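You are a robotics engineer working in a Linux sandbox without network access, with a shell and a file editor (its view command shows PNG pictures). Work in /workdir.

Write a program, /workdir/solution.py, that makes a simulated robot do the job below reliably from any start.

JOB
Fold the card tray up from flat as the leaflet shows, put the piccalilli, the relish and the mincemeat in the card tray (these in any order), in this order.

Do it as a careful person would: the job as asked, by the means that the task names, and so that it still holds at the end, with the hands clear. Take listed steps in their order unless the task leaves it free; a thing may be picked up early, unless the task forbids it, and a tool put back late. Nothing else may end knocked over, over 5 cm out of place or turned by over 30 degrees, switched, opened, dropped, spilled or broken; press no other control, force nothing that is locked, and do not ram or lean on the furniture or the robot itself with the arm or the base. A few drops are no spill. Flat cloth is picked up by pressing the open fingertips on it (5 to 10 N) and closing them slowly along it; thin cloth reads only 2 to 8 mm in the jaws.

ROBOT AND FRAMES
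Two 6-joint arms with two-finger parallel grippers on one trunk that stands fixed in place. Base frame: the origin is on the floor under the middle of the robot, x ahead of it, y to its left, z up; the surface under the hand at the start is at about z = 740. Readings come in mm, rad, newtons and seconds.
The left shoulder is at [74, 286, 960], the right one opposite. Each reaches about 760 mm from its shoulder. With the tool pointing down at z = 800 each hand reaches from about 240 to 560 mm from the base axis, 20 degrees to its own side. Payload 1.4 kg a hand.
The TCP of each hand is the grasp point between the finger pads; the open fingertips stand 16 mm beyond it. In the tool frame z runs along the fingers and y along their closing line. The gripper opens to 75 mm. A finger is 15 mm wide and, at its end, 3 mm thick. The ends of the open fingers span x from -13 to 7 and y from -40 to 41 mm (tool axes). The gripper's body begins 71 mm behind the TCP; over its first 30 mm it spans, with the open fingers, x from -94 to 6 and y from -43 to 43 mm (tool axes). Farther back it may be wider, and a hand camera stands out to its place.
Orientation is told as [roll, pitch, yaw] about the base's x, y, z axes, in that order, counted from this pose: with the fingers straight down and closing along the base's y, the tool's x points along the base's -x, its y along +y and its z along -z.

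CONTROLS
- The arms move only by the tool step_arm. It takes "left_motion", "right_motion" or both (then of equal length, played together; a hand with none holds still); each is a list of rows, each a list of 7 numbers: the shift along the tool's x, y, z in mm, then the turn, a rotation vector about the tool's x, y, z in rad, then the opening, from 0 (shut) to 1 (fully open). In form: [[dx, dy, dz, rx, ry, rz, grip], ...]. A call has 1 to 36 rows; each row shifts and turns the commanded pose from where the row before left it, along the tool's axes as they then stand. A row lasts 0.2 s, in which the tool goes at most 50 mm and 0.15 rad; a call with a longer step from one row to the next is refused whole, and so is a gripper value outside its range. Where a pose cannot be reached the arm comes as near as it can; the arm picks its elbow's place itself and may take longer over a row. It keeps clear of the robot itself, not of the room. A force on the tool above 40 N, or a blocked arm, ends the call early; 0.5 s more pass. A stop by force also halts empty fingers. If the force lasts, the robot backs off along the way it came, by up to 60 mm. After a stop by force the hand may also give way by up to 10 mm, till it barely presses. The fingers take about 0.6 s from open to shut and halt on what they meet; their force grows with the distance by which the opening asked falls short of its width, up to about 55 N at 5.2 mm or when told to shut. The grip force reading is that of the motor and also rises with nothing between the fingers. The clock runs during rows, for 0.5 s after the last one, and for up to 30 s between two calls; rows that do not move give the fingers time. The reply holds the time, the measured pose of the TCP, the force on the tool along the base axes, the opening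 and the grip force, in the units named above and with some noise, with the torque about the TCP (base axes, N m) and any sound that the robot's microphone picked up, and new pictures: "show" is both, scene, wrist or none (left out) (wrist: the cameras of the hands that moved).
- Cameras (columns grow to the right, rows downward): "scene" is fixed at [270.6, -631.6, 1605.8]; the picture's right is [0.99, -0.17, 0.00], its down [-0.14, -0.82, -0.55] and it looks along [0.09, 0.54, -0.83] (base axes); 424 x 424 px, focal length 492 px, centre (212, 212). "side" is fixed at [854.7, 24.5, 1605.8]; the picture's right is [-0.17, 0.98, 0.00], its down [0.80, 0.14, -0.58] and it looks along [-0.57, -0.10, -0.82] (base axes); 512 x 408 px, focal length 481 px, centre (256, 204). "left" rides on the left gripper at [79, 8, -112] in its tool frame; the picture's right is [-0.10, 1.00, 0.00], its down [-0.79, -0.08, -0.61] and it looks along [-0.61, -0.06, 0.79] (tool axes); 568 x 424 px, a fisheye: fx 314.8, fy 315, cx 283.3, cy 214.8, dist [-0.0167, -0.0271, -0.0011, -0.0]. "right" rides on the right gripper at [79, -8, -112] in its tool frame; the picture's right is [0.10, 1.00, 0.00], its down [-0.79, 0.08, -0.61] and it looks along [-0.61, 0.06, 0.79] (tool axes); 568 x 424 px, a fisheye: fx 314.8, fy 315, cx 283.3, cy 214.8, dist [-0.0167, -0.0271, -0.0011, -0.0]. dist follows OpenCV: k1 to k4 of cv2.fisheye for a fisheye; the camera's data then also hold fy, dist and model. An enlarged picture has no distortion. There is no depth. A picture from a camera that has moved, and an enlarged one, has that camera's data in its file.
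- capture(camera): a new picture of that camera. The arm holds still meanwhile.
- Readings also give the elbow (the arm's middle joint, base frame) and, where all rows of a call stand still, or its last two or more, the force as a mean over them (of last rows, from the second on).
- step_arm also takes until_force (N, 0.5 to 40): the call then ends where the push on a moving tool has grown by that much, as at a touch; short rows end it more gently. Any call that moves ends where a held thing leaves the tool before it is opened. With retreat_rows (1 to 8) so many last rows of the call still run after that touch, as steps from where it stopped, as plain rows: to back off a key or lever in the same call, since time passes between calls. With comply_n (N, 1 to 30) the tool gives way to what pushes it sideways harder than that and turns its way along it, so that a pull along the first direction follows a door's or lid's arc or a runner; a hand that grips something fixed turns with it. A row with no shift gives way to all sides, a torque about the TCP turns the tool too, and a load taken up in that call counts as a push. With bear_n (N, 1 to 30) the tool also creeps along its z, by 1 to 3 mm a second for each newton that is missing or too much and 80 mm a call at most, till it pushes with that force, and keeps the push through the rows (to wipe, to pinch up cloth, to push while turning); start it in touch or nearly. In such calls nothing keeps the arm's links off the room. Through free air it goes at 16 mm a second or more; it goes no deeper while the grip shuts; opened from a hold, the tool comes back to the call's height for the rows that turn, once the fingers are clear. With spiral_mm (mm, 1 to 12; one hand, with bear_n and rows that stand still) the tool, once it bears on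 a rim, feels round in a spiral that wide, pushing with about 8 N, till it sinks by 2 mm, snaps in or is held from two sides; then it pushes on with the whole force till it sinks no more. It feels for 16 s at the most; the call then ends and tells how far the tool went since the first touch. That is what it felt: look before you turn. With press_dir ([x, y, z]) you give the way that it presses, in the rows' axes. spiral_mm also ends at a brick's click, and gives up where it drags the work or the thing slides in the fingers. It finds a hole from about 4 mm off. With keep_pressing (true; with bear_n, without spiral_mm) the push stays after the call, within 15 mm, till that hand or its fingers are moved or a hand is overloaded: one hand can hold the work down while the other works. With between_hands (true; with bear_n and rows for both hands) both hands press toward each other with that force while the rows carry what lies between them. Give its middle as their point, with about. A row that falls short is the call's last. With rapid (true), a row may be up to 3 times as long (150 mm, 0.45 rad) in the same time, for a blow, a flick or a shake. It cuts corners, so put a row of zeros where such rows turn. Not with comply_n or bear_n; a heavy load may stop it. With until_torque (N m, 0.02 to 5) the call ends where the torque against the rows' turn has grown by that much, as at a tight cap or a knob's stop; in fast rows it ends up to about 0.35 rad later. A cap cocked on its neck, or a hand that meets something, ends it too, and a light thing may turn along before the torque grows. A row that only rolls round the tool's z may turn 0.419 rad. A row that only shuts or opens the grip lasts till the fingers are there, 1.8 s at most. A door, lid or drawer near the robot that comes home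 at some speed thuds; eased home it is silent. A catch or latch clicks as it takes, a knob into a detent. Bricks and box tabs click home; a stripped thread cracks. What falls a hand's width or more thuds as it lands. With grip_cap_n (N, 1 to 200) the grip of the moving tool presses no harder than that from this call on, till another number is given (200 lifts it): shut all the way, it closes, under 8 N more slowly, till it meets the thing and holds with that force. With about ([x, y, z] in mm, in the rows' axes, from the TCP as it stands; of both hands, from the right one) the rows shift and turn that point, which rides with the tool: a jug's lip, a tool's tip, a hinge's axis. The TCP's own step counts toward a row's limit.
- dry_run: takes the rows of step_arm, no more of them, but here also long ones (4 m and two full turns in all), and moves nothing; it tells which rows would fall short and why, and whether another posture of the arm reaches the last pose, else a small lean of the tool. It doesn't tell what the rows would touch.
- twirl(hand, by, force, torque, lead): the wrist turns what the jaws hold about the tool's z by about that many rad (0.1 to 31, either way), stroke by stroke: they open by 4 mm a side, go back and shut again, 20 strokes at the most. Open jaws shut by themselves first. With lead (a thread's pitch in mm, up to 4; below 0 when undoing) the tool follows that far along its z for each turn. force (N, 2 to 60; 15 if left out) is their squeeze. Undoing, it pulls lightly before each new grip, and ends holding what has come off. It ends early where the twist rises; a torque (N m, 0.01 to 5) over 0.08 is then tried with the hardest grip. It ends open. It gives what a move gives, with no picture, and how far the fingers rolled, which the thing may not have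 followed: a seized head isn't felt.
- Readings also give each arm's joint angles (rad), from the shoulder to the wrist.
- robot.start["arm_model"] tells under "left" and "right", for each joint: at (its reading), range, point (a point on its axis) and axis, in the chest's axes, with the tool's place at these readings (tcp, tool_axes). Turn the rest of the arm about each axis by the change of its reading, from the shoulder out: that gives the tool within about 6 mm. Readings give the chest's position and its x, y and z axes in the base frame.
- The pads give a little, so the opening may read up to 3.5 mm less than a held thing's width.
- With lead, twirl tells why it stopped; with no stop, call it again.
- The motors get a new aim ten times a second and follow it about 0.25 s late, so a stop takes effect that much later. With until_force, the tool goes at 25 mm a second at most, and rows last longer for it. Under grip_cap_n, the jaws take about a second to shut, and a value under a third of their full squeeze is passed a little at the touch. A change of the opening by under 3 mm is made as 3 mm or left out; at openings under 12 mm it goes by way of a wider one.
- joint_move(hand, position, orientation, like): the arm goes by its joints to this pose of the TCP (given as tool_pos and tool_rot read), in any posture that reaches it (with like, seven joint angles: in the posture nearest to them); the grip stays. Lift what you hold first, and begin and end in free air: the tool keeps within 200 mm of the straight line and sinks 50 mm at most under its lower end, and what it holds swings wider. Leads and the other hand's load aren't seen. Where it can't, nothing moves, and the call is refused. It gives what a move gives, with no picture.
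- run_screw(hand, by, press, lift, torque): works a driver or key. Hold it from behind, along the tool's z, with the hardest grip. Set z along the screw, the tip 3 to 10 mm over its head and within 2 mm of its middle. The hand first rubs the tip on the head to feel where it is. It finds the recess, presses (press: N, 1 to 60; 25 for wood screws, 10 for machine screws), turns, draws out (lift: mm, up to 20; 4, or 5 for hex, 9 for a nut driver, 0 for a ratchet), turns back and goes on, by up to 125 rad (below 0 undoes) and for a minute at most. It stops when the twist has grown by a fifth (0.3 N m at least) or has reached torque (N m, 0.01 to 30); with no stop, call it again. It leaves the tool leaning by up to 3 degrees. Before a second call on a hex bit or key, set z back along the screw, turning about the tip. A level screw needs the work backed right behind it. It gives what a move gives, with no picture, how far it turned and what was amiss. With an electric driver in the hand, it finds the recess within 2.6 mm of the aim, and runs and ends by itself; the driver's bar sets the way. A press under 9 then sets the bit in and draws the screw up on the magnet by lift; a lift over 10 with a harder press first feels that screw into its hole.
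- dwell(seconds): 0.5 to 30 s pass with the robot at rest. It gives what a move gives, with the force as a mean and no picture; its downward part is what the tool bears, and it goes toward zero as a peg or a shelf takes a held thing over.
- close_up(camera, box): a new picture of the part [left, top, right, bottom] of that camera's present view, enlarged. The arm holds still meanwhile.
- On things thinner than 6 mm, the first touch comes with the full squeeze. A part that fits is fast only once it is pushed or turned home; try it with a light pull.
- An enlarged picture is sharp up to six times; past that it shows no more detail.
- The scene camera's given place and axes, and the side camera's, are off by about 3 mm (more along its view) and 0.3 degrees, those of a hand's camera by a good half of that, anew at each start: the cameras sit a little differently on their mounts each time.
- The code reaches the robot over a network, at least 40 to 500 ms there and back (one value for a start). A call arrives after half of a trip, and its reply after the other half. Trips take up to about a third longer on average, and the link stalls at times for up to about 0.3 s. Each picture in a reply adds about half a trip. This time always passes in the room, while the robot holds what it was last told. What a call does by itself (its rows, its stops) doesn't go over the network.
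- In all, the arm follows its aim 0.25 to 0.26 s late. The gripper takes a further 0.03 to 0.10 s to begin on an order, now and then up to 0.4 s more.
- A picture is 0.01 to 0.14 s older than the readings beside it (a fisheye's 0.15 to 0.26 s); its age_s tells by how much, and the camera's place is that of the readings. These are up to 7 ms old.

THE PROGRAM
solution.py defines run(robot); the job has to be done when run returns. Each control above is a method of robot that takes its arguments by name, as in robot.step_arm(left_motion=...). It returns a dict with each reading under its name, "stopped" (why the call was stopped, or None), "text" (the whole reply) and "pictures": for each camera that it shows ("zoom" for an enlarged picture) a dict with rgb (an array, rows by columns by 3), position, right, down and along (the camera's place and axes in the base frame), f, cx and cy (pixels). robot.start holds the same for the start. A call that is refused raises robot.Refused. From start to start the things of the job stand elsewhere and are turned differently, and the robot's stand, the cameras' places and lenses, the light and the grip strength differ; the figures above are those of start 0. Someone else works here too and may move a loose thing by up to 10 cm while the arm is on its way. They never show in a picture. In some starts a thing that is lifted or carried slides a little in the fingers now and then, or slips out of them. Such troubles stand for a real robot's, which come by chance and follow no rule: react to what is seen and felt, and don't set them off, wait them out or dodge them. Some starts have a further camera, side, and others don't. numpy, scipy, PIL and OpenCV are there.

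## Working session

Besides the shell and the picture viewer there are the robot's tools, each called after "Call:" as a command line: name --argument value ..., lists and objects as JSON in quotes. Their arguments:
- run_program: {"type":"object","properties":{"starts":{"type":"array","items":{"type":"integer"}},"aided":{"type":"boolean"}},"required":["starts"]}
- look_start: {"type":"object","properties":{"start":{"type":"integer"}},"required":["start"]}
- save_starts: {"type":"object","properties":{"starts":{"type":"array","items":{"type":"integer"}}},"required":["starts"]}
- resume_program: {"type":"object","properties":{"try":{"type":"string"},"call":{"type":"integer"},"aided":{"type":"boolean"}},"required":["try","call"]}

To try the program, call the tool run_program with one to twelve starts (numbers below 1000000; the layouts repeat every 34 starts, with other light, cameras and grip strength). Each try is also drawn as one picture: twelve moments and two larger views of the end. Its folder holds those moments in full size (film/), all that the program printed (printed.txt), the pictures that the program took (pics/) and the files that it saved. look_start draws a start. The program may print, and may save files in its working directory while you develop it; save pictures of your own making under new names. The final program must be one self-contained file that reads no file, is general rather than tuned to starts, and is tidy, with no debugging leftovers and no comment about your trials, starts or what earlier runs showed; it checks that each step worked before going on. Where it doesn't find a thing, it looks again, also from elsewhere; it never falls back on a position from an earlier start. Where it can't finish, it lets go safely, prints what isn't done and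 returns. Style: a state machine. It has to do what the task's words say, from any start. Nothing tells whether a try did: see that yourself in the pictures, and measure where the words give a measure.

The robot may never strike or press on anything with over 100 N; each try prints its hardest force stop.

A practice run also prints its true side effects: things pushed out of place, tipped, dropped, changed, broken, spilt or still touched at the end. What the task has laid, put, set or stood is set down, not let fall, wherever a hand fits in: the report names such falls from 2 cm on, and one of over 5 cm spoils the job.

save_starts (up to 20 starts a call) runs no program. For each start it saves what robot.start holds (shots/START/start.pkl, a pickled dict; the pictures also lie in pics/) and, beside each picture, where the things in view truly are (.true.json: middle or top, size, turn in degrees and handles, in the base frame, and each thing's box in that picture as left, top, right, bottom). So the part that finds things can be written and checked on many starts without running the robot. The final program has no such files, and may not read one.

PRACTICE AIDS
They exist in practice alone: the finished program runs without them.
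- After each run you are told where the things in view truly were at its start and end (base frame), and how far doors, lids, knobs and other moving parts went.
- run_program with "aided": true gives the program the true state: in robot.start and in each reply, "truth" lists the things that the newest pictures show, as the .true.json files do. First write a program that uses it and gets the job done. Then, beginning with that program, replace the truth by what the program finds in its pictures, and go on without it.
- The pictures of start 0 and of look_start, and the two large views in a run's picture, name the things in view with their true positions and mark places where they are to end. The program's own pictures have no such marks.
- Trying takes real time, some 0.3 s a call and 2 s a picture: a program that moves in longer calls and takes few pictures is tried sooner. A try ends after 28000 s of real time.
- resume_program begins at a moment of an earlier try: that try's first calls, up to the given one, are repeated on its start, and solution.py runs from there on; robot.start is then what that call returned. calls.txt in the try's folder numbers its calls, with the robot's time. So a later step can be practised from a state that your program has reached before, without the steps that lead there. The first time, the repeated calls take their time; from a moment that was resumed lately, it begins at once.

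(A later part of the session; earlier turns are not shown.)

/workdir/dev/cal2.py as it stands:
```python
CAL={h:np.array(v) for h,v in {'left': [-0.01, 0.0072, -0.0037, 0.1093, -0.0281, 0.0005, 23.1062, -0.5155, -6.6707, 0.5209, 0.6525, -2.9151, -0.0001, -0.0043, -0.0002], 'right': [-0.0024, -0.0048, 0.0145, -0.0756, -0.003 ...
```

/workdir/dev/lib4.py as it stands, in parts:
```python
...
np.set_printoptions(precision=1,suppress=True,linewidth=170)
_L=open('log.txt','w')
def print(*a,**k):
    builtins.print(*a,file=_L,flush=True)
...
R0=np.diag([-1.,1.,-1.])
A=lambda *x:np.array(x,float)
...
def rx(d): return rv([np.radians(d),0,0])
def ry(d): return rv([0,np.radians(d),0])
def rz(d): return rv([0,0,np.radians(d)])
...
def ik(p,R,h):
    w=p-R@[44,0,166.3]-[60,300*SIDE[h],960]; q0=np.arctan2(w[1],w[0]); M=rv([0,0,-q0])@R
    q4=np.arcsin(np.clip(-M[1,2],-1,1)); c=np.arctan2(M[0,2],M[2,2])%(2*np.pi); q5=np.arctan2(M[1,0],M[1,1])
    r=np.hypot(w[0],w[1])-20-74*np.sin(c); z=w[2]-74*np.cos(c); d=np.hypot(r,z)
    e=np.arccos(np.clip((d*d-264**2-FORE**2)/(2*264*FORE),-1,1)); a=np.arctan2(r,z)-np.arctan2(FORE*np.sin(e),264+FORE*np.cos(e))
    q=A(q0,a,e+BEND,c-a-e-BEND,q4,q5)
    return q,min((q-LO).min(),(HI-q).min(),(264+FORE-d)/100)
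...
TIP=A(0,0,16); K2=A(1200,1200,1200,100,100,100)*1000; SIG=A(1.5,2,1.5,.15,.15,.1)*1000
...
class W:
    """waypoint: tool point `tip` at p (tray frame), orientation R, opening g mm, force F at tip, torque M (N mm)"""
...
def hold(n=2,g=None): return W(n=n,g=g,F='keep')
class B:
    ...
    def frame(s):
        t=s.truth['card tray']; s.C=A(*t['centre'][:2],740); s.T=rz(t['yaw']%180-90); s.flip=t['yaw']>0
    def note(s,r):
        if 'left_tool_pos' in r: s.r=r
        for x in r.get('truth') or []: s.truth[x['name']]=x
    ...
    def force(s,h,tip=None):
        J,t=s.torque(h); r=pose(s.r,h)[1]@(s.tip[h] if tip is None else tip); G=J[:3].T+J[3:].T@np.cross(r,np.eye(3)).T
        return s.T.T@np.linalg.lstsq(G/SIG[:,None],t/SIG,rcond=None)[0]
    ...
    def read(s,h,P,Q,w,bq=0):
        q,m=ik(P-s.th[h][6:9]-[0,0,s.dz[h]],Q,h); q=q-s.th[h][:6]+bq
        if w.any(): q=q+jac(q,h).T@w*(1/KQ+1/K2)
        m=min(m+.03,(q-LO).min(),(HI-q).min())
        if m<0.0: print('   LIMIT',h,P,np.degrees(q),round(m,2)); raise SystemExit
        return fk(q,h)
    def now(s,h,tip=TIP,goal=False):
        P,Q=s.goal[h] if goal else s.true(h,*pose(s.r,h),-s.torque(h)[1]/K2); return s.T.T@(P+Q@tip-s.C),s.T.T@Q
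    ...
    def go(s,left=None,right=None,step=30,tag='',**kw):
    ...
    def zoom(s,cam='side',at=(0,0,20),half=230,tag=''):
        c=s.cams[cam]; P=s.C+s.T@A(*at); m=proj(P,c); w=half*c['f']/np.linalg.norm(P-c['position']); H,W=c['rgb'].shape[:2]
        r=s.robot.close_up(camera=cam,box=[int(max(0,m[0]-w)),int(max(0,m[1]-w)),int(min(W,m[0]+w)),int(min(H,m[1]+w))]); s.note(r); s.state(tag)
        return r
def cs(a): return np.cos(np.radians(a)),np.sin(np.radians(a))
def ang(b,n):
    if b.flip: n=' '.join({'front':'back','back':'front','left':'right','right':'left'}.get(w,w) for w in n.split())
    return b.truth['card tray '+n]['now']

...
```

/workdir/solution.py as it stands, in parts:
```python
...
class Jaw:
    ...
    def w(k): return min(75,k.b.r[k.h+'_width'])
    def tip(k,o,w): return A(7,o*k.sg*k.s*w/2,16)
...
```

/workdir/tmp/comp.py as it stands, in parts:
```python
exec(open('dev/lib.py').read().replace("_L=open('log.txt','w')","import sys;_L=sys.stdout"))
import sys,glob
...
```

Call:
resume_program --try "032_start2" --call 5 --aided true

```text
start 2: the program ran to its end; ended at 79 s after 48 calls; force stops 0; side effects: fete tray is still touched; picture: runs/044_start2/film.png
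truly, at the start (base frame, mm): card tray middle [433.0, -54.0, 741.0], turned 94.0 degrees; piccalilli middle [446.0, 307.0, 775.0], turned -116.0 degrees; card tray inside top [429.0, -54.0, 743.0], turned 94.0 degrees; relish middle [494.0, -391.0, 775.0], turned -99.0 degrees; mincemeat middle [315.0, -364.0, 775.0], turned -59.0 degrees; card tray right back ear middle [345.0, 75.0, 741.0], turned to -0.0 degrees (shut 90.0, open 0.0); card tray back wall middle [353.0, -60.0, 741.0], turned to -0.0 degrees (shut 90.0, open 0.0); card tray right outer wall middle [424.0, 83.0, 741.0], turned to 0.0 degrees (shut 90.0, open 0.0); card tray right wall top middle [422.0, 110.0, 741.0], turned to -0.0 degrees (shut 90.0, open 0.0); card tray right inner wall middle [420.0, 137.0, 741.0], turned to -0.0 degrees (shut 90.0, open 0.0); card tray left back ear middle [363.0, -194.0, 741.0], turned to 0.0 degrees (shut 90.0, open 0.0); card tray left inner wall middle [446.0, -245.0, 741.0], turned to -0.0 degrees (shut 90.0, open 0.0); card tray right front ear middle [503.0, 85.0, 741.0], turned to 0.0 degrees (shut 90.0, open 0.0); card tray left wall top middle [445.0, -219.0, 741.0], turned to -0.0 degrees (shut 90.0, open 0.0); card tray left outer wall middle [443.0, -191.0, 741.0], turned to 0.0 degrees (shut 90.0, open 0.0); card tray front wall middle [514.0, -49.0, 741.0], turned to -0.0 degrees (shut 90.0, open 0.0)
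truly, at the end (base frame, mm): card tray middle [471.0, 42.0, 741.0], turned 122.0 degrees; piccalilli middle [446.0, 307.0, 775.0], turned -116.0 degrees; card tray inside top [468.0, 40.0, 743.0], turned 122.0 degrees; relish middle [494.0, -391.0, 775.0], turned -99.0 degrees; mincemeat middle [315.0, -364.0, 775.0], turned -59.0 degrees; card tray right back ear middle [332.0, 113.0, 742.0], turned to 0.1 degrees (shut 90.0, open 0.0); card tray left outer wall middle [545.0, -74.0, 742.0], turned to 0.3 degrees (shut 90.0, open 0.0); card tray right outer wall middle [397.0, 158.0, 742.0], turned to 0.2 degrees (shut 90.0, open 0.0); card tray left back ear middle [476.0, -114.0, 742.0], turned to 0.0 degrees (shut 90.0, open 0.0); card tray right wall top middle [383.0, 181.0, 742.0], turned to 0.0 degrees (shut 90.0, open 0.0); card tray left wall top middle [559.0, -97.0, 742.0], turned to -0.0 degrees (shut 90.0, open 0.0); card tray back wall middle [403.0, -2.0, 742.0], turned to 0.1 degrees (shut 90.0, open 0.0); card tray right inner wall middle [368.0, 204.0, 742.0], turned to 0.0 degrees (shut 90.0, open 0.0); card tray left inner wall middle [574.0, -120.0, 742.0], turned to -0.0 degrees (shut 90.0, open 0.0); card tray left front ear middle [610.0, -29.0, 742.0], turned to 0.0 degrees (shut 90.0, open 0.0); card tray right front ear middle [466.0, 198.0, 742.0], turned to 0.1 degrees (shut 90.0, open 0.0)
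truly, parts that move: card tray right back ear turns from 90 (shut) to 0 (open) degrees: -0 at the start, -0 to 0.1 on the way, 0.1 at the end; card tray back wall turns from 90 (shut) to 0 (open) degrees: -0 at the start, -0 to 4.9 on the way, 0.1 at the end; card tray right outer wall turns from 90 (shut) to 0 (open) degrees: 0 at the start, 0 to 0.2 on the way, 0.2 at the end; card tray right wall top turns from 90 (shut) to 0 (open) degrees: -0 at the start, -0 to -0 on the way, 0 at the end; card tray right inner wall turns from 90 (shut) to 0 (open) degrees: -0 at the start, -0 to -0 on the way, 0 at the end; card tray left back ear turns from 90 (shut) to 0 (open) degrees: 0 at the start, 0 to 0 on the way, 0 at the end; card tray left inner wall turns from 90 (shut) to 0 (open) degrees: -0 at the start, -0 to -0 on the way, -0 at the end; card tray right front ear turns from 90 (shut) to 0 (open) degrees: 0 at the start, 0 to 0.1 on the way, 0.1 at the end
```

```bash
cd /workdir; d=$(ls -d runs/*|tail -1); cat $d/log.txt | cut -c1-150; tail -1 $d/printed.txt
```

```text
ph a 4.7 | r x44.8 z1.9 ph1.8 w64.0 g10 F-6,-17 [-2.  0.] 91.0 0
handed a 2.9 | l x45.1 z1.6 ph0.0 w64.0 g4 F3,-17 [-2.  0.] 91.0 0
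  == rel fw=1 [-2.  0.  1.] 91.0 0
ph a 0.9 | r x44.2 z0.9 ph-0.9 w63.2 g4 F-9,-15 | l x42.8 z2.6 ph-1.7 w62.5 g3 F-4,-14 [1. 1.] 91.0 0
ph a 0.8 | r x30.0 z1.7 ph-1.7 w59.5 g0 F-7,-10 | l x43.9 z1.7 ph0.9 w58.8 g1 F-7,-12 [16.  9.] 97.0 0
ph a -0.0 | r x-7.1 z1.6 ph-2.1 w56.5 g1 F-7,-7 | l x37.6 z1.8 ph2.1 w55.5 g0 F-7,-12 [36. 21.] 107.0 0
ph a -0.0 | r x-25.8 z1.4 ph1.2 w53.0 g0 F-10,-12 | l x29.5 z2.1 ph3.6 w52.0 g0 F-7,-13 [47. 26.] 109.0 0
ph a 0.1 | r x-48.6 z1.5 ph2.4 w49.5 g0 F-9,-14 | l x23.4 z1.8 ph6.2 w48.5 g0 F-10,-16 [60. 31.] 112.0 0
ph a 0.1 | r x-69.5 z2.0 ph5.2 w45.5 g0 F-11,-19 | l x13.5 z1.6 ph7.5 w48.5 g0 F-9,-15 [71. 35.] 115.0 0
ph a 0.1 | r x-88.8 z2.8 ph8.4 w45.5 g0 F-11,-20 | l x4.4 z1.8 ph10.4 w43.8 g0 F-10,-18 [83. 39.] 117.0 0
ph a 0.1 | r x-138.7 z-0.6 ph5.3 w40.5 g0 F1,-17 | l x-13.6 z2.0 ph11.8 w40.0 g0 F-9,-20 [104.  46.] 122.0 0
   LIMIT right [498.1 -44.5 765.4] [ 26.9  88.1  13.5  76.2 -15.5 -69.3] -0.53
```

```bash
cd /workdir
cat > dev/k3.py <<'E'
END={1:'left',-1:'right'}
def shift(b): return np.round(b.T.T@(b.truth['card tray']['centre']-b.C)),b.truth['card tray']['yaw'],b.truth['card tray']['tilt']
def chain(b,e): return [ang(b,END[e]+' '+n) for n in('outer wall','wall top','inner wall')]
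def tipof(c):
    t=np.cumsum(c); return A(113.3,0)+sum(l*A(*cs(a)) for l,a in zip((48,6.8,46.1),t))
def cap(b,h='left'): b.note(b.robot.capture(camera=h))
def other(h): return 'left' if h=='right' else 'right'
E
cat > dev/e27.py <<'E'
def raise_end(b,e,H=10,zs=(6,13,21,29,37,44)):
    b.frame(); h=END[e]; o=other(h); w=42; tip=(1,e*w/2,16)
    def wk(u,z,ph,F=None,n=3): return W((0,e*u,z),rx(e*ph)@R0,w,n,tip,None if F is None else (0,e*F[0],F[1]))
    def ho(z,F=None,n=3,p=(0,-e*10)): return W((*p,z),R0,0,n,None,F)
    b.go(**{h:[wk(222,70,-6),wk(222,8,-6),wk(222,-3,-6),hold()],o:[ho(70),ho(8),ho(-4),hold()]},tag='land')
    p=b.now(o)[0]; q=b.now(h,A(*tip))[0]; z0=q[2]
    b.go(**{h:[wk(e*q[1],z0,-6,(0,-1),2),wk(214,z0,-6,(-H,-1),5),hold()],o:[ho(p[2],(0,0,-20),2,p[:2]),ho(p[2],(0,e*H*.4,-20),5,p[:2]),hold()]},tag='push')
    du=e*b.now(h,A(*tip))[0][1]-214.2; c=[0,0,0]
    for z in zs:
        th=np.degrees(np.arcsin(min(.95,z/62))); u=tipof([th*.15,th*.43,th*.42])[0]+du
        b.go(**{h:[wk(u,z0+z,min(th-7,25),(-H,2-H*np.tan(np.radians(th))*.8)),hold(1)]}); cap(b,h); c1=chain(b,e)
        print('z',z,c1,tipof(c1),b.now(h,A(*tip))[0],b.force(h),*shift(b))
        if sum(c1)<sum(c): break
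        c=c1
    b.go(**{h:[wk(u+4,z0+z*.7,0,(-H*.6,0),4),wk(215,z0+z*.5,-6,None,4),wk(235,z0+z*.5,-6),wk(235,80,0)],o:[hold(8),ho(p[2],None,2,p[:2]),ho(70)]}); cap(b,h); print('rel',chain(b,e),tipof(chain(b,e)))
def run(robot):
    b=B(robot,CAL,(3.1,3.4)); b.frame()
    raise_end(b,-1,10); raise_end(b,1,13); b.zoom()
E
cat dev/lib4.py dev/cal2.py dev/k3.py dev/e27.py > solution.py
```

```text
(no output)
```

Call:
resume_program --try "032_start2" --call 5 --aided true

```text
start 2: the program ran to its end; ended at 34 s after 16 calls; force stops 0; side effects: fete tray is still touched; picture: runs/045_start2/film.png
truly, at the start (base frame, mm): card tray middle [433.0, -54.0, 741.0], turned 94.0 degrees; piccalilli middle [446.0, 307.0, 775.0], turned -116.0 degrees; card tray inside top [429.0, -54.0, 743.0], turned 94.0 degrees; relish middle [494.0, -391.0, 775.0], turned -99.0 degrees; mincemeat middle [315.0, -364.0, 775.0], turned -59.0 degrees; card tray right back ear middle [345.0, 75.0, 741.0], turned to -0.0 degrees (shut 90.0, open 0.0); card tray back wall middle [353.0, -60.0, 741.0], turned to -0.0 degrees (shut 90.0, open 0.0); card tray right outer wall middle [424.0, 83.0, 741.0], turned to 0.0 degrees (shut 90.0, open 0.0); card tray right wall top middle [422.0, 110.0, 741.0], turned to -0.0 degrees (shut 90.0, open 0.0); card tray right inner wall middle [420.0, 137.0, 741.0], turned to -0.0 degrees (shut 90.0, open 0.0); card tray left back ear middle [363.0, -194.0, 741.0], turned to 0.0 degrees (shut 90.0, open 0.0); card tray left inner wall middle [446.0, -245.0, 741.0], turned to -0.0 degrees (shut 90.0, open 0.0); card tray right front ear middle [503.0, 85.0, 741.0], turned to 0.0 degrees (shut 90.0, open 0.0); card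 tray left wall top middle [445.0, -219.0, 741.0], turned to -0.0 degrees (shut 90.0, open 0.0); card tray left outer wall middle [443.0, -191.0, 741.0], turned to 0.0 degrees (shut 90.0, open 0.0); card tray front wall middle [514.0, -49.0, 741.0], turned to -0.0 degrees (shut 90.0, open 0.0)
truly, at the end (base frame, mm): card tray middle [370.0, -6.0, 741.0], turned 91.0 degrees; piccalilli middle [446.0, 307.0, 775.0], turned -116.0 degrees; card tray inside top [366.0, -6.0, 743.0], turned 91.0 degrees; relish middle [494.0, -391.0, 775.0], turned -99.0 degrees; mincemeat middle [315.0, -364.0, 775.0], turned -59.0 degrees; card tray left outer wall middle [373.0, -144.0, 742.0], turned to 0.0 degrees (shut 90.0, open 0.0); card tray left wall top middle [374.0, -171.0, 742.0], turned to -0.0 degrees (shut 90.0, open 0.0); card tray left front ear middle [452.0, -139.0, 742.0], turned to 0.0 degrees (shut 90.0, open 0.0); card tray front wall middle [451.0, -4.0, 742.0], turned to 0.1 degrees (shut 90.0, open 0.0); card tray back wall middle [290.0, -8.0, 742.0], turned to 0.2 degrees (shut 90.0, open 0.0); card tray left inner wall middle [374.0, -198.0, 742.0], turned to -0.0 degrees (shut 90.0, open 0.0); card tray left back ear middle [294.0, -142.0, 742.0], turned to 0.0 degrees (shut 90.0, open 0.0); card tray right outer wall middle [367.0, 131.0, 742.0], turned to 0.0 degrees (shut 90.0, open 0.0); card tray right front ear middle [447.0, 130.0, 742.0], turned to 0.1 degrees (shut 90.0, open 0.0); card tray right back ear middle [288.0, 126.0, 742.0], turned to 0.1 degrees (shut 90.0, open 0.0); card tray right wall top middle [367.0, 159.0, 742.0], turned to 0.0 degrees (shut 90.0, open 0.0)
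truly, parts that move: card tray right back ear turns from 90 (shut) to 0 (open) degrees: -0 at the start, -0 to 0.1 on the way, 0.1 at the end; card tray back wall turns from 90 (shut) to 0 (open) degrees: -0 at the start, -0 to 0.2 on the way, 0.2 at the end; card tray right outer wall turns from 90 (shut) to 0 (open) degrees: 0 at the start, 0 to 0 on the way, 0 at the end; card tray right wall top turns from 90 (shut) to 0 (open) degrees: -0 at the start, -0 to -0 on the way, 0 at the end; card tray right inner wall turns from 90 (shut) to 0 (open) degrees: -0 at the start, -0 to -0 on the way, 0 at the end; card tray left back ear turns from 90 (shut) to 0 (open) degrees: 0 at the start, 0 to 0 on the way, 0 at the end; card tray left inner wall turns from 90 (shut) to 0 (open) degrees: -0 at the start, -0 to -0 on the way, -0 at the end; card tray right front ear turns from 90 (shut) to 0 (open) degrees: 0 at the start, 0 to 0.1 on the way, 0.1 at the end
```

```bash
cd /workdir; d=$(ls -d runs/*|tail -1); cat $d/log.txt | cut -c1-150; tail -1 $d/printed.txt
```

```text
land l p [-1.6  9.2  2.9] e [-1.6 -0.8  6.9] ea [-0.   0.3 -0. ] F [ 1.7 -2.4 -5.6] w 0.0 gf 41.0 
land r p [  -0.7 -223.8    1.6] e [-0.7 -1.8  4.6] ea [-0.8 -0.  -0.2] F [ 1.   0.8 -1.6] w 42.0 gf 0.1 
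push l p [1.8 6.  3.5] e [ 3.4 -3.2  0.6] ea [-0.3 -1.  -0.1] F [ -2.5  -2.2 -18.6] w 0.0 gf 41.1 
push r p [   5.9 -173.6    8.3] e [ 5.9 40.4  6.7] ea [10.4 -0.7 -1.7] F [ 1.9  0.1 -1.8] w 42.0 gf 0.1 
z 6 [0.0, -0.0, -0.0] [214.2   0. ] [  12.  -127.6   13.2] [-2.8 -0.1  0.4] [0. 0. 1.] 91.0 0
z 13 [0.0, -0.0, -0.0] [214.2   0. ] [   9.2 -127.9   15.4] [ 4.5  2.2 -1.6] [0. 0. 1.] 91.0 0
  TEXT ['the right forearm leant on something, up to 5 N']
z 21 [0.0, -0.0, -0.0] [214.2   0. ] [  12.1 -129.6   15.8] [ 3.   6.3 -1.9] [0. 0. 1.] 91.0 0
  TEXT ['the right forearm leant on something, up to 6 N']
z 29 [0.0, -0.0, -0.0] [214.2   0. ] [  12.2 -128.9   15.8] [ 3.3  4.9 -1.4] [0. 0. 1.] 91.0 0
  TEXT ['the left forearm leant on something, up to 5 N']
z 37 [0.0, -0.0, -0.0] [214.2   0. ] [  13.  -129.    15.9] [ 2.2  5.4 -2.2] [0. 0. 1.] 91.0 0
  TEXT ['right hand out of reach, approached as far as the arm can: row 2 (row 2: the arm would meet the other arm; short by 4.0 mm and 0.017 rad)', '
```

```bash
cd /workdir; cat >> dev/k3.py <<'E'
def land(b,P,need=9):
    '''P {hand:(p,R,g,tip)} -> measured tip'''
    d={h:9 for h in P}; w=lambda h,dz,n:W(A(*P[h][0])+[0,0,dz],P[h][1],P[h][2],n,P[h][3])
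    b.go(**{h:[w(h,60,1),w(h,10,2),w(h,-d[h],4),hold()] for h in P})
    for i in range(4):
        T=[h for h in P if -b.force(h)[2]<need]
        if not T: break
        for h in T: d[h]+=3
        b.go(**{h:[w(h,-d[h],2),hold(1)] for h in T})
    o={h:b.now(h,b.tip[h])[0] for h in P}; print('land',*[(h[0],o[h],d[h],round(b.force(h)[2])) for h in P]); return o
E
cat > dev/e27.py <<'E'
def raise_end(b,e,H=10,zs=(6,13,21,29,37,44)):
    b.frame(); h=END[e]; o=other(h); w=42; tip=A(1,e*w/2,16)
    def wk(u,z,ph,F=None,n=3): return W((0,e*u,z),rx(e*ph)@R0,w,n,tip,None if F is None else (0,e*F[0],F[1]))
    def ho(z,F=None,n=3): return W((*p[:2],z),R0,0,n,None,F)
    L=land(b,{h:((0,e*221,0),rx(-6*e)@R0,w,tip),o:((0,-e*30,3),R0,0,TIP)}); p,q=L[o],L[h]; z0=q[2]
    b.go(**{h:[wk(e*q[1],z0,-6,(0,-6),2),wk(214,z0,-6,(-H,-6),5),hold()],o:[ho(p[2],(0,0,-20),2),ho(p[2],(0,e*H*.4,-20),5),hold()]},tag='push')
    du=e*b.now(h,tip)[0][1]-214.2; c=[0,0,0]
    if du<-8: raise SystemExit
    for z in zs:
        th=np.degrees(np.arcsin(min(.95,z/62))); u=tipof([th*.15,th*.43,th*.42])[0]+du
        b.go(**{h:[wk(u,z0+z,min(th-7,25),(-H,2-H*np.tan(np.radians(th))*.8)),hold(1)]}); cap(b,h); c1=chain(b,e)
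        print('z',z,c1,tipof(c1),b.now(h,tip)[0],b.force(h),*shift(b))
        if sum(c1)<=sum(c): break
        c=c1
    b.go(**{h:[wk(u+4,z0+z*.7,0,(-H*.6,0),4),wk(215,z0+z*.5,-6,None,4),wk(235,z0+z*.5,-6),wk(235,80,0)],o:[hold(8),ho(p[2],None,2),ho(70)]}); cap(b,h); print('rel',chain(b,e),tipof(chain(b,e)))
def run(robot):
    b=B(robot,CAL,(3.1,3.4)); b.frame()
    raise_end(b,-1,10); raise_end(b,1,13); b.zoom()
E
cat dev/lib4.py dev/cal2.py dev/k3.py dev/e27.py > solution.py
```

```text
(no output)
```

Call:
resume_program --try "032_start2" --call 5 --aided true

```text
start 2: the program ran to its end; ended at 35 s after 17 calls; force stops 0; side effects: fete tray is still touched; fete tray left inner is still touched; picture: runs/046_start2/film.png
truly, at the start (base frame, mm): card tray middle [433.0, -54.0, 741.0], turned 94.0 degrees; piccalilli middle [446.0, 307.0, 775.0], turned -116.0 degrees; card tray inside top [429.0, -54.0, 743.0], turned 94.0 degrees; relish middle [494.0, -391.0, 775.0], turned -99.0 degrees; mincemeat middle [315.0, -364.0, 775.0], turned -59.0 degrees; card tray right back ear middle [345.0, 75.0, 741.0], turned to -0.0 degrees (shut 90.0, open 0.0); card tray back wall middle [353.0, -60.0, 741.0], turned to -0.0 degrees (shut 90.0, open 0.0); card tray right outer wall middle [424.0, 83.0, 741.0], turned to 0.0 degrees (shut 90.0, open 0.0); card tray right wall top middle [422.0, 110.0, 741.0], turned to -0.0 degrees (shut 90.0, open 0.0); card tray right inner wall middle [420.0, 137.0, 741.0], turned to -0.0 degrees (shut 90.0, open 0.0); card tray left back ear middle [363.0, -194.0, 741.0], turned to 0.0 degrees (shut 90.0, open 0.0); card tray left inner wall middle [446.0, -245.0, 741.0], turned to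 -0.0 degrees (shut 90.0, open 0.0); card tray right front ear middle [503.0, 85.0, 741.0], turned to 0.0 degrees (shut 90.0, open 0.0); card tray left wall top middle [445.0, -219.0, 741.0], turned to -0.0 degrees (shut 90.0, open 0.0); card tray left outer wall middle [443.0, -191.0, 741.0], turned to 0.0 degrees (shut 90.0, open 0.0); card tray front wall middle [514.0, -49.0, 741.0], turned to -0.0 degrees (shut 90.0, open 0.0)
truly, at the end (base frame, mm): card tray middle [370.0, 5.0, 741.0], turned 91.0 degrees; piccalilli middle [446.0, 307.0, 775.0], turned -116.0 degrees; card tray inside top [366.0, 5.0, 743.0], turned 91.0 degrees; relish middle [494.0, -391.0, 775.0], turned -99.0 degrees; mincemeat middle [315.0, -364.0, 775.0], turned -59.0 degrees; card tray left inner wall middle [375.0, -180.0, 759.0], turned to 26.8 degrees (shut 90.0, open 0.0); card tray left wall top middle [374.0, -159.0, 742.0], turned to 16.0 degrees (shut 90.0, open 0.0); card tray left outer wall middle [374.0, -132.0, 741.0], turned to -0.0 degrees (shut 90.0, open 0.0); card tray front wall middle [451.0, 7.0, 742.0], turned to 0.1 degrees (shut 90.0, open 0.0); card tray back wall middle [290.0, 4.0, 742.0], turned to 0.2 degrees (shut 90.0, open 0.0); card tray left front ear middle [453.0, -127.0, 742.0], turned to 0.1 degrees (shut 90.0, open 0.0); card tray left back ear middle [294.0, -131.0, 742.0], turned to 0.0 degrees (shut 90.0, open 0.0); card tray right outer wall middle [367.0, 143.0, 742.0], turned to 0.2 degrees (shut 90.0, open 0.0); card tray right front ear middle [446.0, 142.0, 742.0], turned to 0.1 degrees (shut 90.0, open 0.0); card tray right back ear middle [288.0, 138.0, 742.0], turned to 0.1 degrees (shut 90.0, open 0.0); card tray right wall top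 middle [366.0, 170.0, 742.0], turned to 0.0 degrees (shut 90.0, open 0.0)
truly, parts that move: card tray right back ear turns from 90 (shut) to 0 (open) degrees: -0 at the start, -0 to 0.1 on the way, 0.1 at the end; card tray back wall turns from 90 (shut) to 0 (open) degrees: -0 at the start, -0 to 0.2 on the way, 0.2 at the end; card tray right outer wall turns from 90 (shut) to 0 (open) degrees: 0 at the start, 0 to 0.2 on the way, 0.2 at the end; card tray right wall top turns from 90 (shut) to 0 (open) degrees: -0 at the start, -0 to -0 on the way, 0 at the end; card tray right inner wall turns from 90 (shut) to 0 (open) degrees: -0 at the start, -0 to -0 on the way, 0 at the end; card tray left back ear turns from 90 (shut) to 0 (open) degrees: 0 at the start, 0 to 0 on the way, 0 at the end; card tray left inner wall turns from 90 (shut) to 0 (open) degrees: -0 at the start, -0.1 to 26.8 on the way, 26.8 at the end; card tray right front ear turns from 90 (shut) to 0 (open) degrees: 0 at the start, 0 to 0.1 on the way, 0.1 at the end
```

```bash
cd /workdir; d=$(ls -d runs/*|tail -1); cat $d/log.txt | cut -c1-150; tail -1 $d/printed.txt
```

```text
land ('r', array([   0.1, -223. ,   -1.1]), 12, -14) ('l', array([-2.3, 29.9,  2.7]), 9, -10)
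push l p [-1.4 31.8  2.8] e [0.9 1.9 0.1] ea [ 0.7 -0.4 -0.2] F [  1.2  -7.8 -19.5] w 0.0 gf 41.3 
push r p [   2.7 -209.1   -1.3] e [ 2.7  4.9 -0.2] ea [ 1.4 -0.5  0.1] F [ 4.1 10.9 -1.1] w 43.0 gf 5.2 
z 6 [2.8, 1.6, 1.3] [213.9   7.4] [   5.  -201.7    6.3] [ 0.4 10.2  0.7] [ 0. 11.  1.] 91.0 0
z 13 [2.7, 6.2, 6.0] [212.5  15.2] [   2.9 -201.4   14.5] [ 2.7 11.3 -1.1] [ 0. 11.  1.] 91.0 0
z 21 [0.5, 12.6, 12.6] [209.5  22. ] [   1.8 -198.7   21.8] [ 4.3 11.2 -2.7] [ 0. 11.  1.] 91.0 0
z 29 [-0.0, 15.5, 18.1] [206.3  27.3] [   2.6 -195.6   28.1] [ 3.6 11.  -5.1] [ 0. 11.  1.] 91.0 0
z 37 [-0.0, 16.0, 25.5] [202.4  32.4] [   4.5 -191.1   33.4] [ 0.7 10.9 -5. ] [ 0. 11.  1.] 91.0 0
  TEXT ['right hand out of reach, approached as far as the arm can: row 2 (row 2: the arm would meet the other arm; short by 4.0 mm and 0.017 rad)']
```

```bash
cd /workdir
cat > tmp/r3.py <<'E'
import os; os.chdir('/workdir/tmp')
exec(open('../dev/lib4.py').read().replace("_L=open('log.txt','w')","import sys;_L=sys.stdout"))
def mg(h,C,T,p,R):
    P=C+T@A(*p); Q=T@R; q,m=ik(P-Q@TIP,Q,h)
    pts=A([0,0,16],[-95,43,-71],[-95,-43,-71],[100,30,-125],[100,-30,-125],[-44,45,-166],[-44,-45,-166],[-44,45,-240],[-44,-45,-240],[-20,60,-60],[-20,-60,-60])
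    w=P+(pts-TIP)@Q.T; lo=w[w[:,2]<875]
    return round(np.degrees(m)),int(lo[:,0].min()) if len(lo) else 999
for xc,yc,yaw in((370,-30,90),(370,-30,80),(370,-60,80),(370,-30,72),(410,-30,80),(410,-30,72)):
    C=A(xc,yc,740);T=rz(yaw-90); RB=rz(90)@R0
    o=[]
    Bp=A(0,180,12); BR=rx(-48)@R0
    o+=['B',mg('left',C,T,Bp,BR)]
    for rho,piv in((35,A(56,0,0)),(-45,A(-56,0,0))):
        o+=[mg('left',C,T,piv+ry(rho)@(Bp-piv)+[0,0,15],ry(rho)@BR)]
    o+=['A']
    o+=[mg('right',C,T,(-45,-30,85),ry(-45)@rx(10)@RB)]
    o+=[mg('right',C,T,(35,-30,100),ry(20)@rx(15)@RB)]
    o+=[mg('right',C,T,(-48,-30,8),ry(t)@rx(25)@RB)[0] for t in(45,52,60)]
    o+=[mg('right',C,T,(48,-30,8),ry(-50)@rx(0)@RB)]
    print(xc,yc,yaw,*o)
E
python3 tmp/r3.py
```

```text
370 -30 90 B (40, 270) (11, 387) (16, 191) A (34, 222) (8, 405) 12 -1 -19 (51, 249)
370 -30 80 B (40, 317) (-21, 418) (32, 240) A (43, 225) (16, 399) 25 14 -1 (45, 253)
370 -60 80 B (40, 317) (-19, 418) (31, 240) A (36, 225) (17, 399) 24 13 -1 (46, 253)
370 -30 72 B (30, 356) (-28, 441) (30, 282) A (46, 226) (23, 394) 38 27 14 (41, 254)
410 -30 80 B (39, 357) (-25, 458) (34, 280) A (47, 265) (5, 439) 14 0 -25 (47, 293)
410 -30 72 B (15, 396) (-48, 481) (30, 322) A (48, 266) (13, 434) 27 15 -1 (43, 294)
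```

```bash
cd /workdir; ls; ls dev
```

```text
dev
pics
runs
shots
solution.py
start0
tmp
cal16.py
cal2.py
e1.py
e10.py
e11.py
e12.py
e13.py
e14.py
e15.py
e16.py
e17.py
e18.py
e19.py
e2.py
e20.py
e21.py
e22.py
e23.py
e24.py
e25.py
e26.py
e27.py
e3.py
e4.py
e5.py
e6.py
e7.py
e8.py
e9.py
k1.py
k2.py
k3.py
lib.py
lib2.py
lib3.py
lib4.py
vis.py
```

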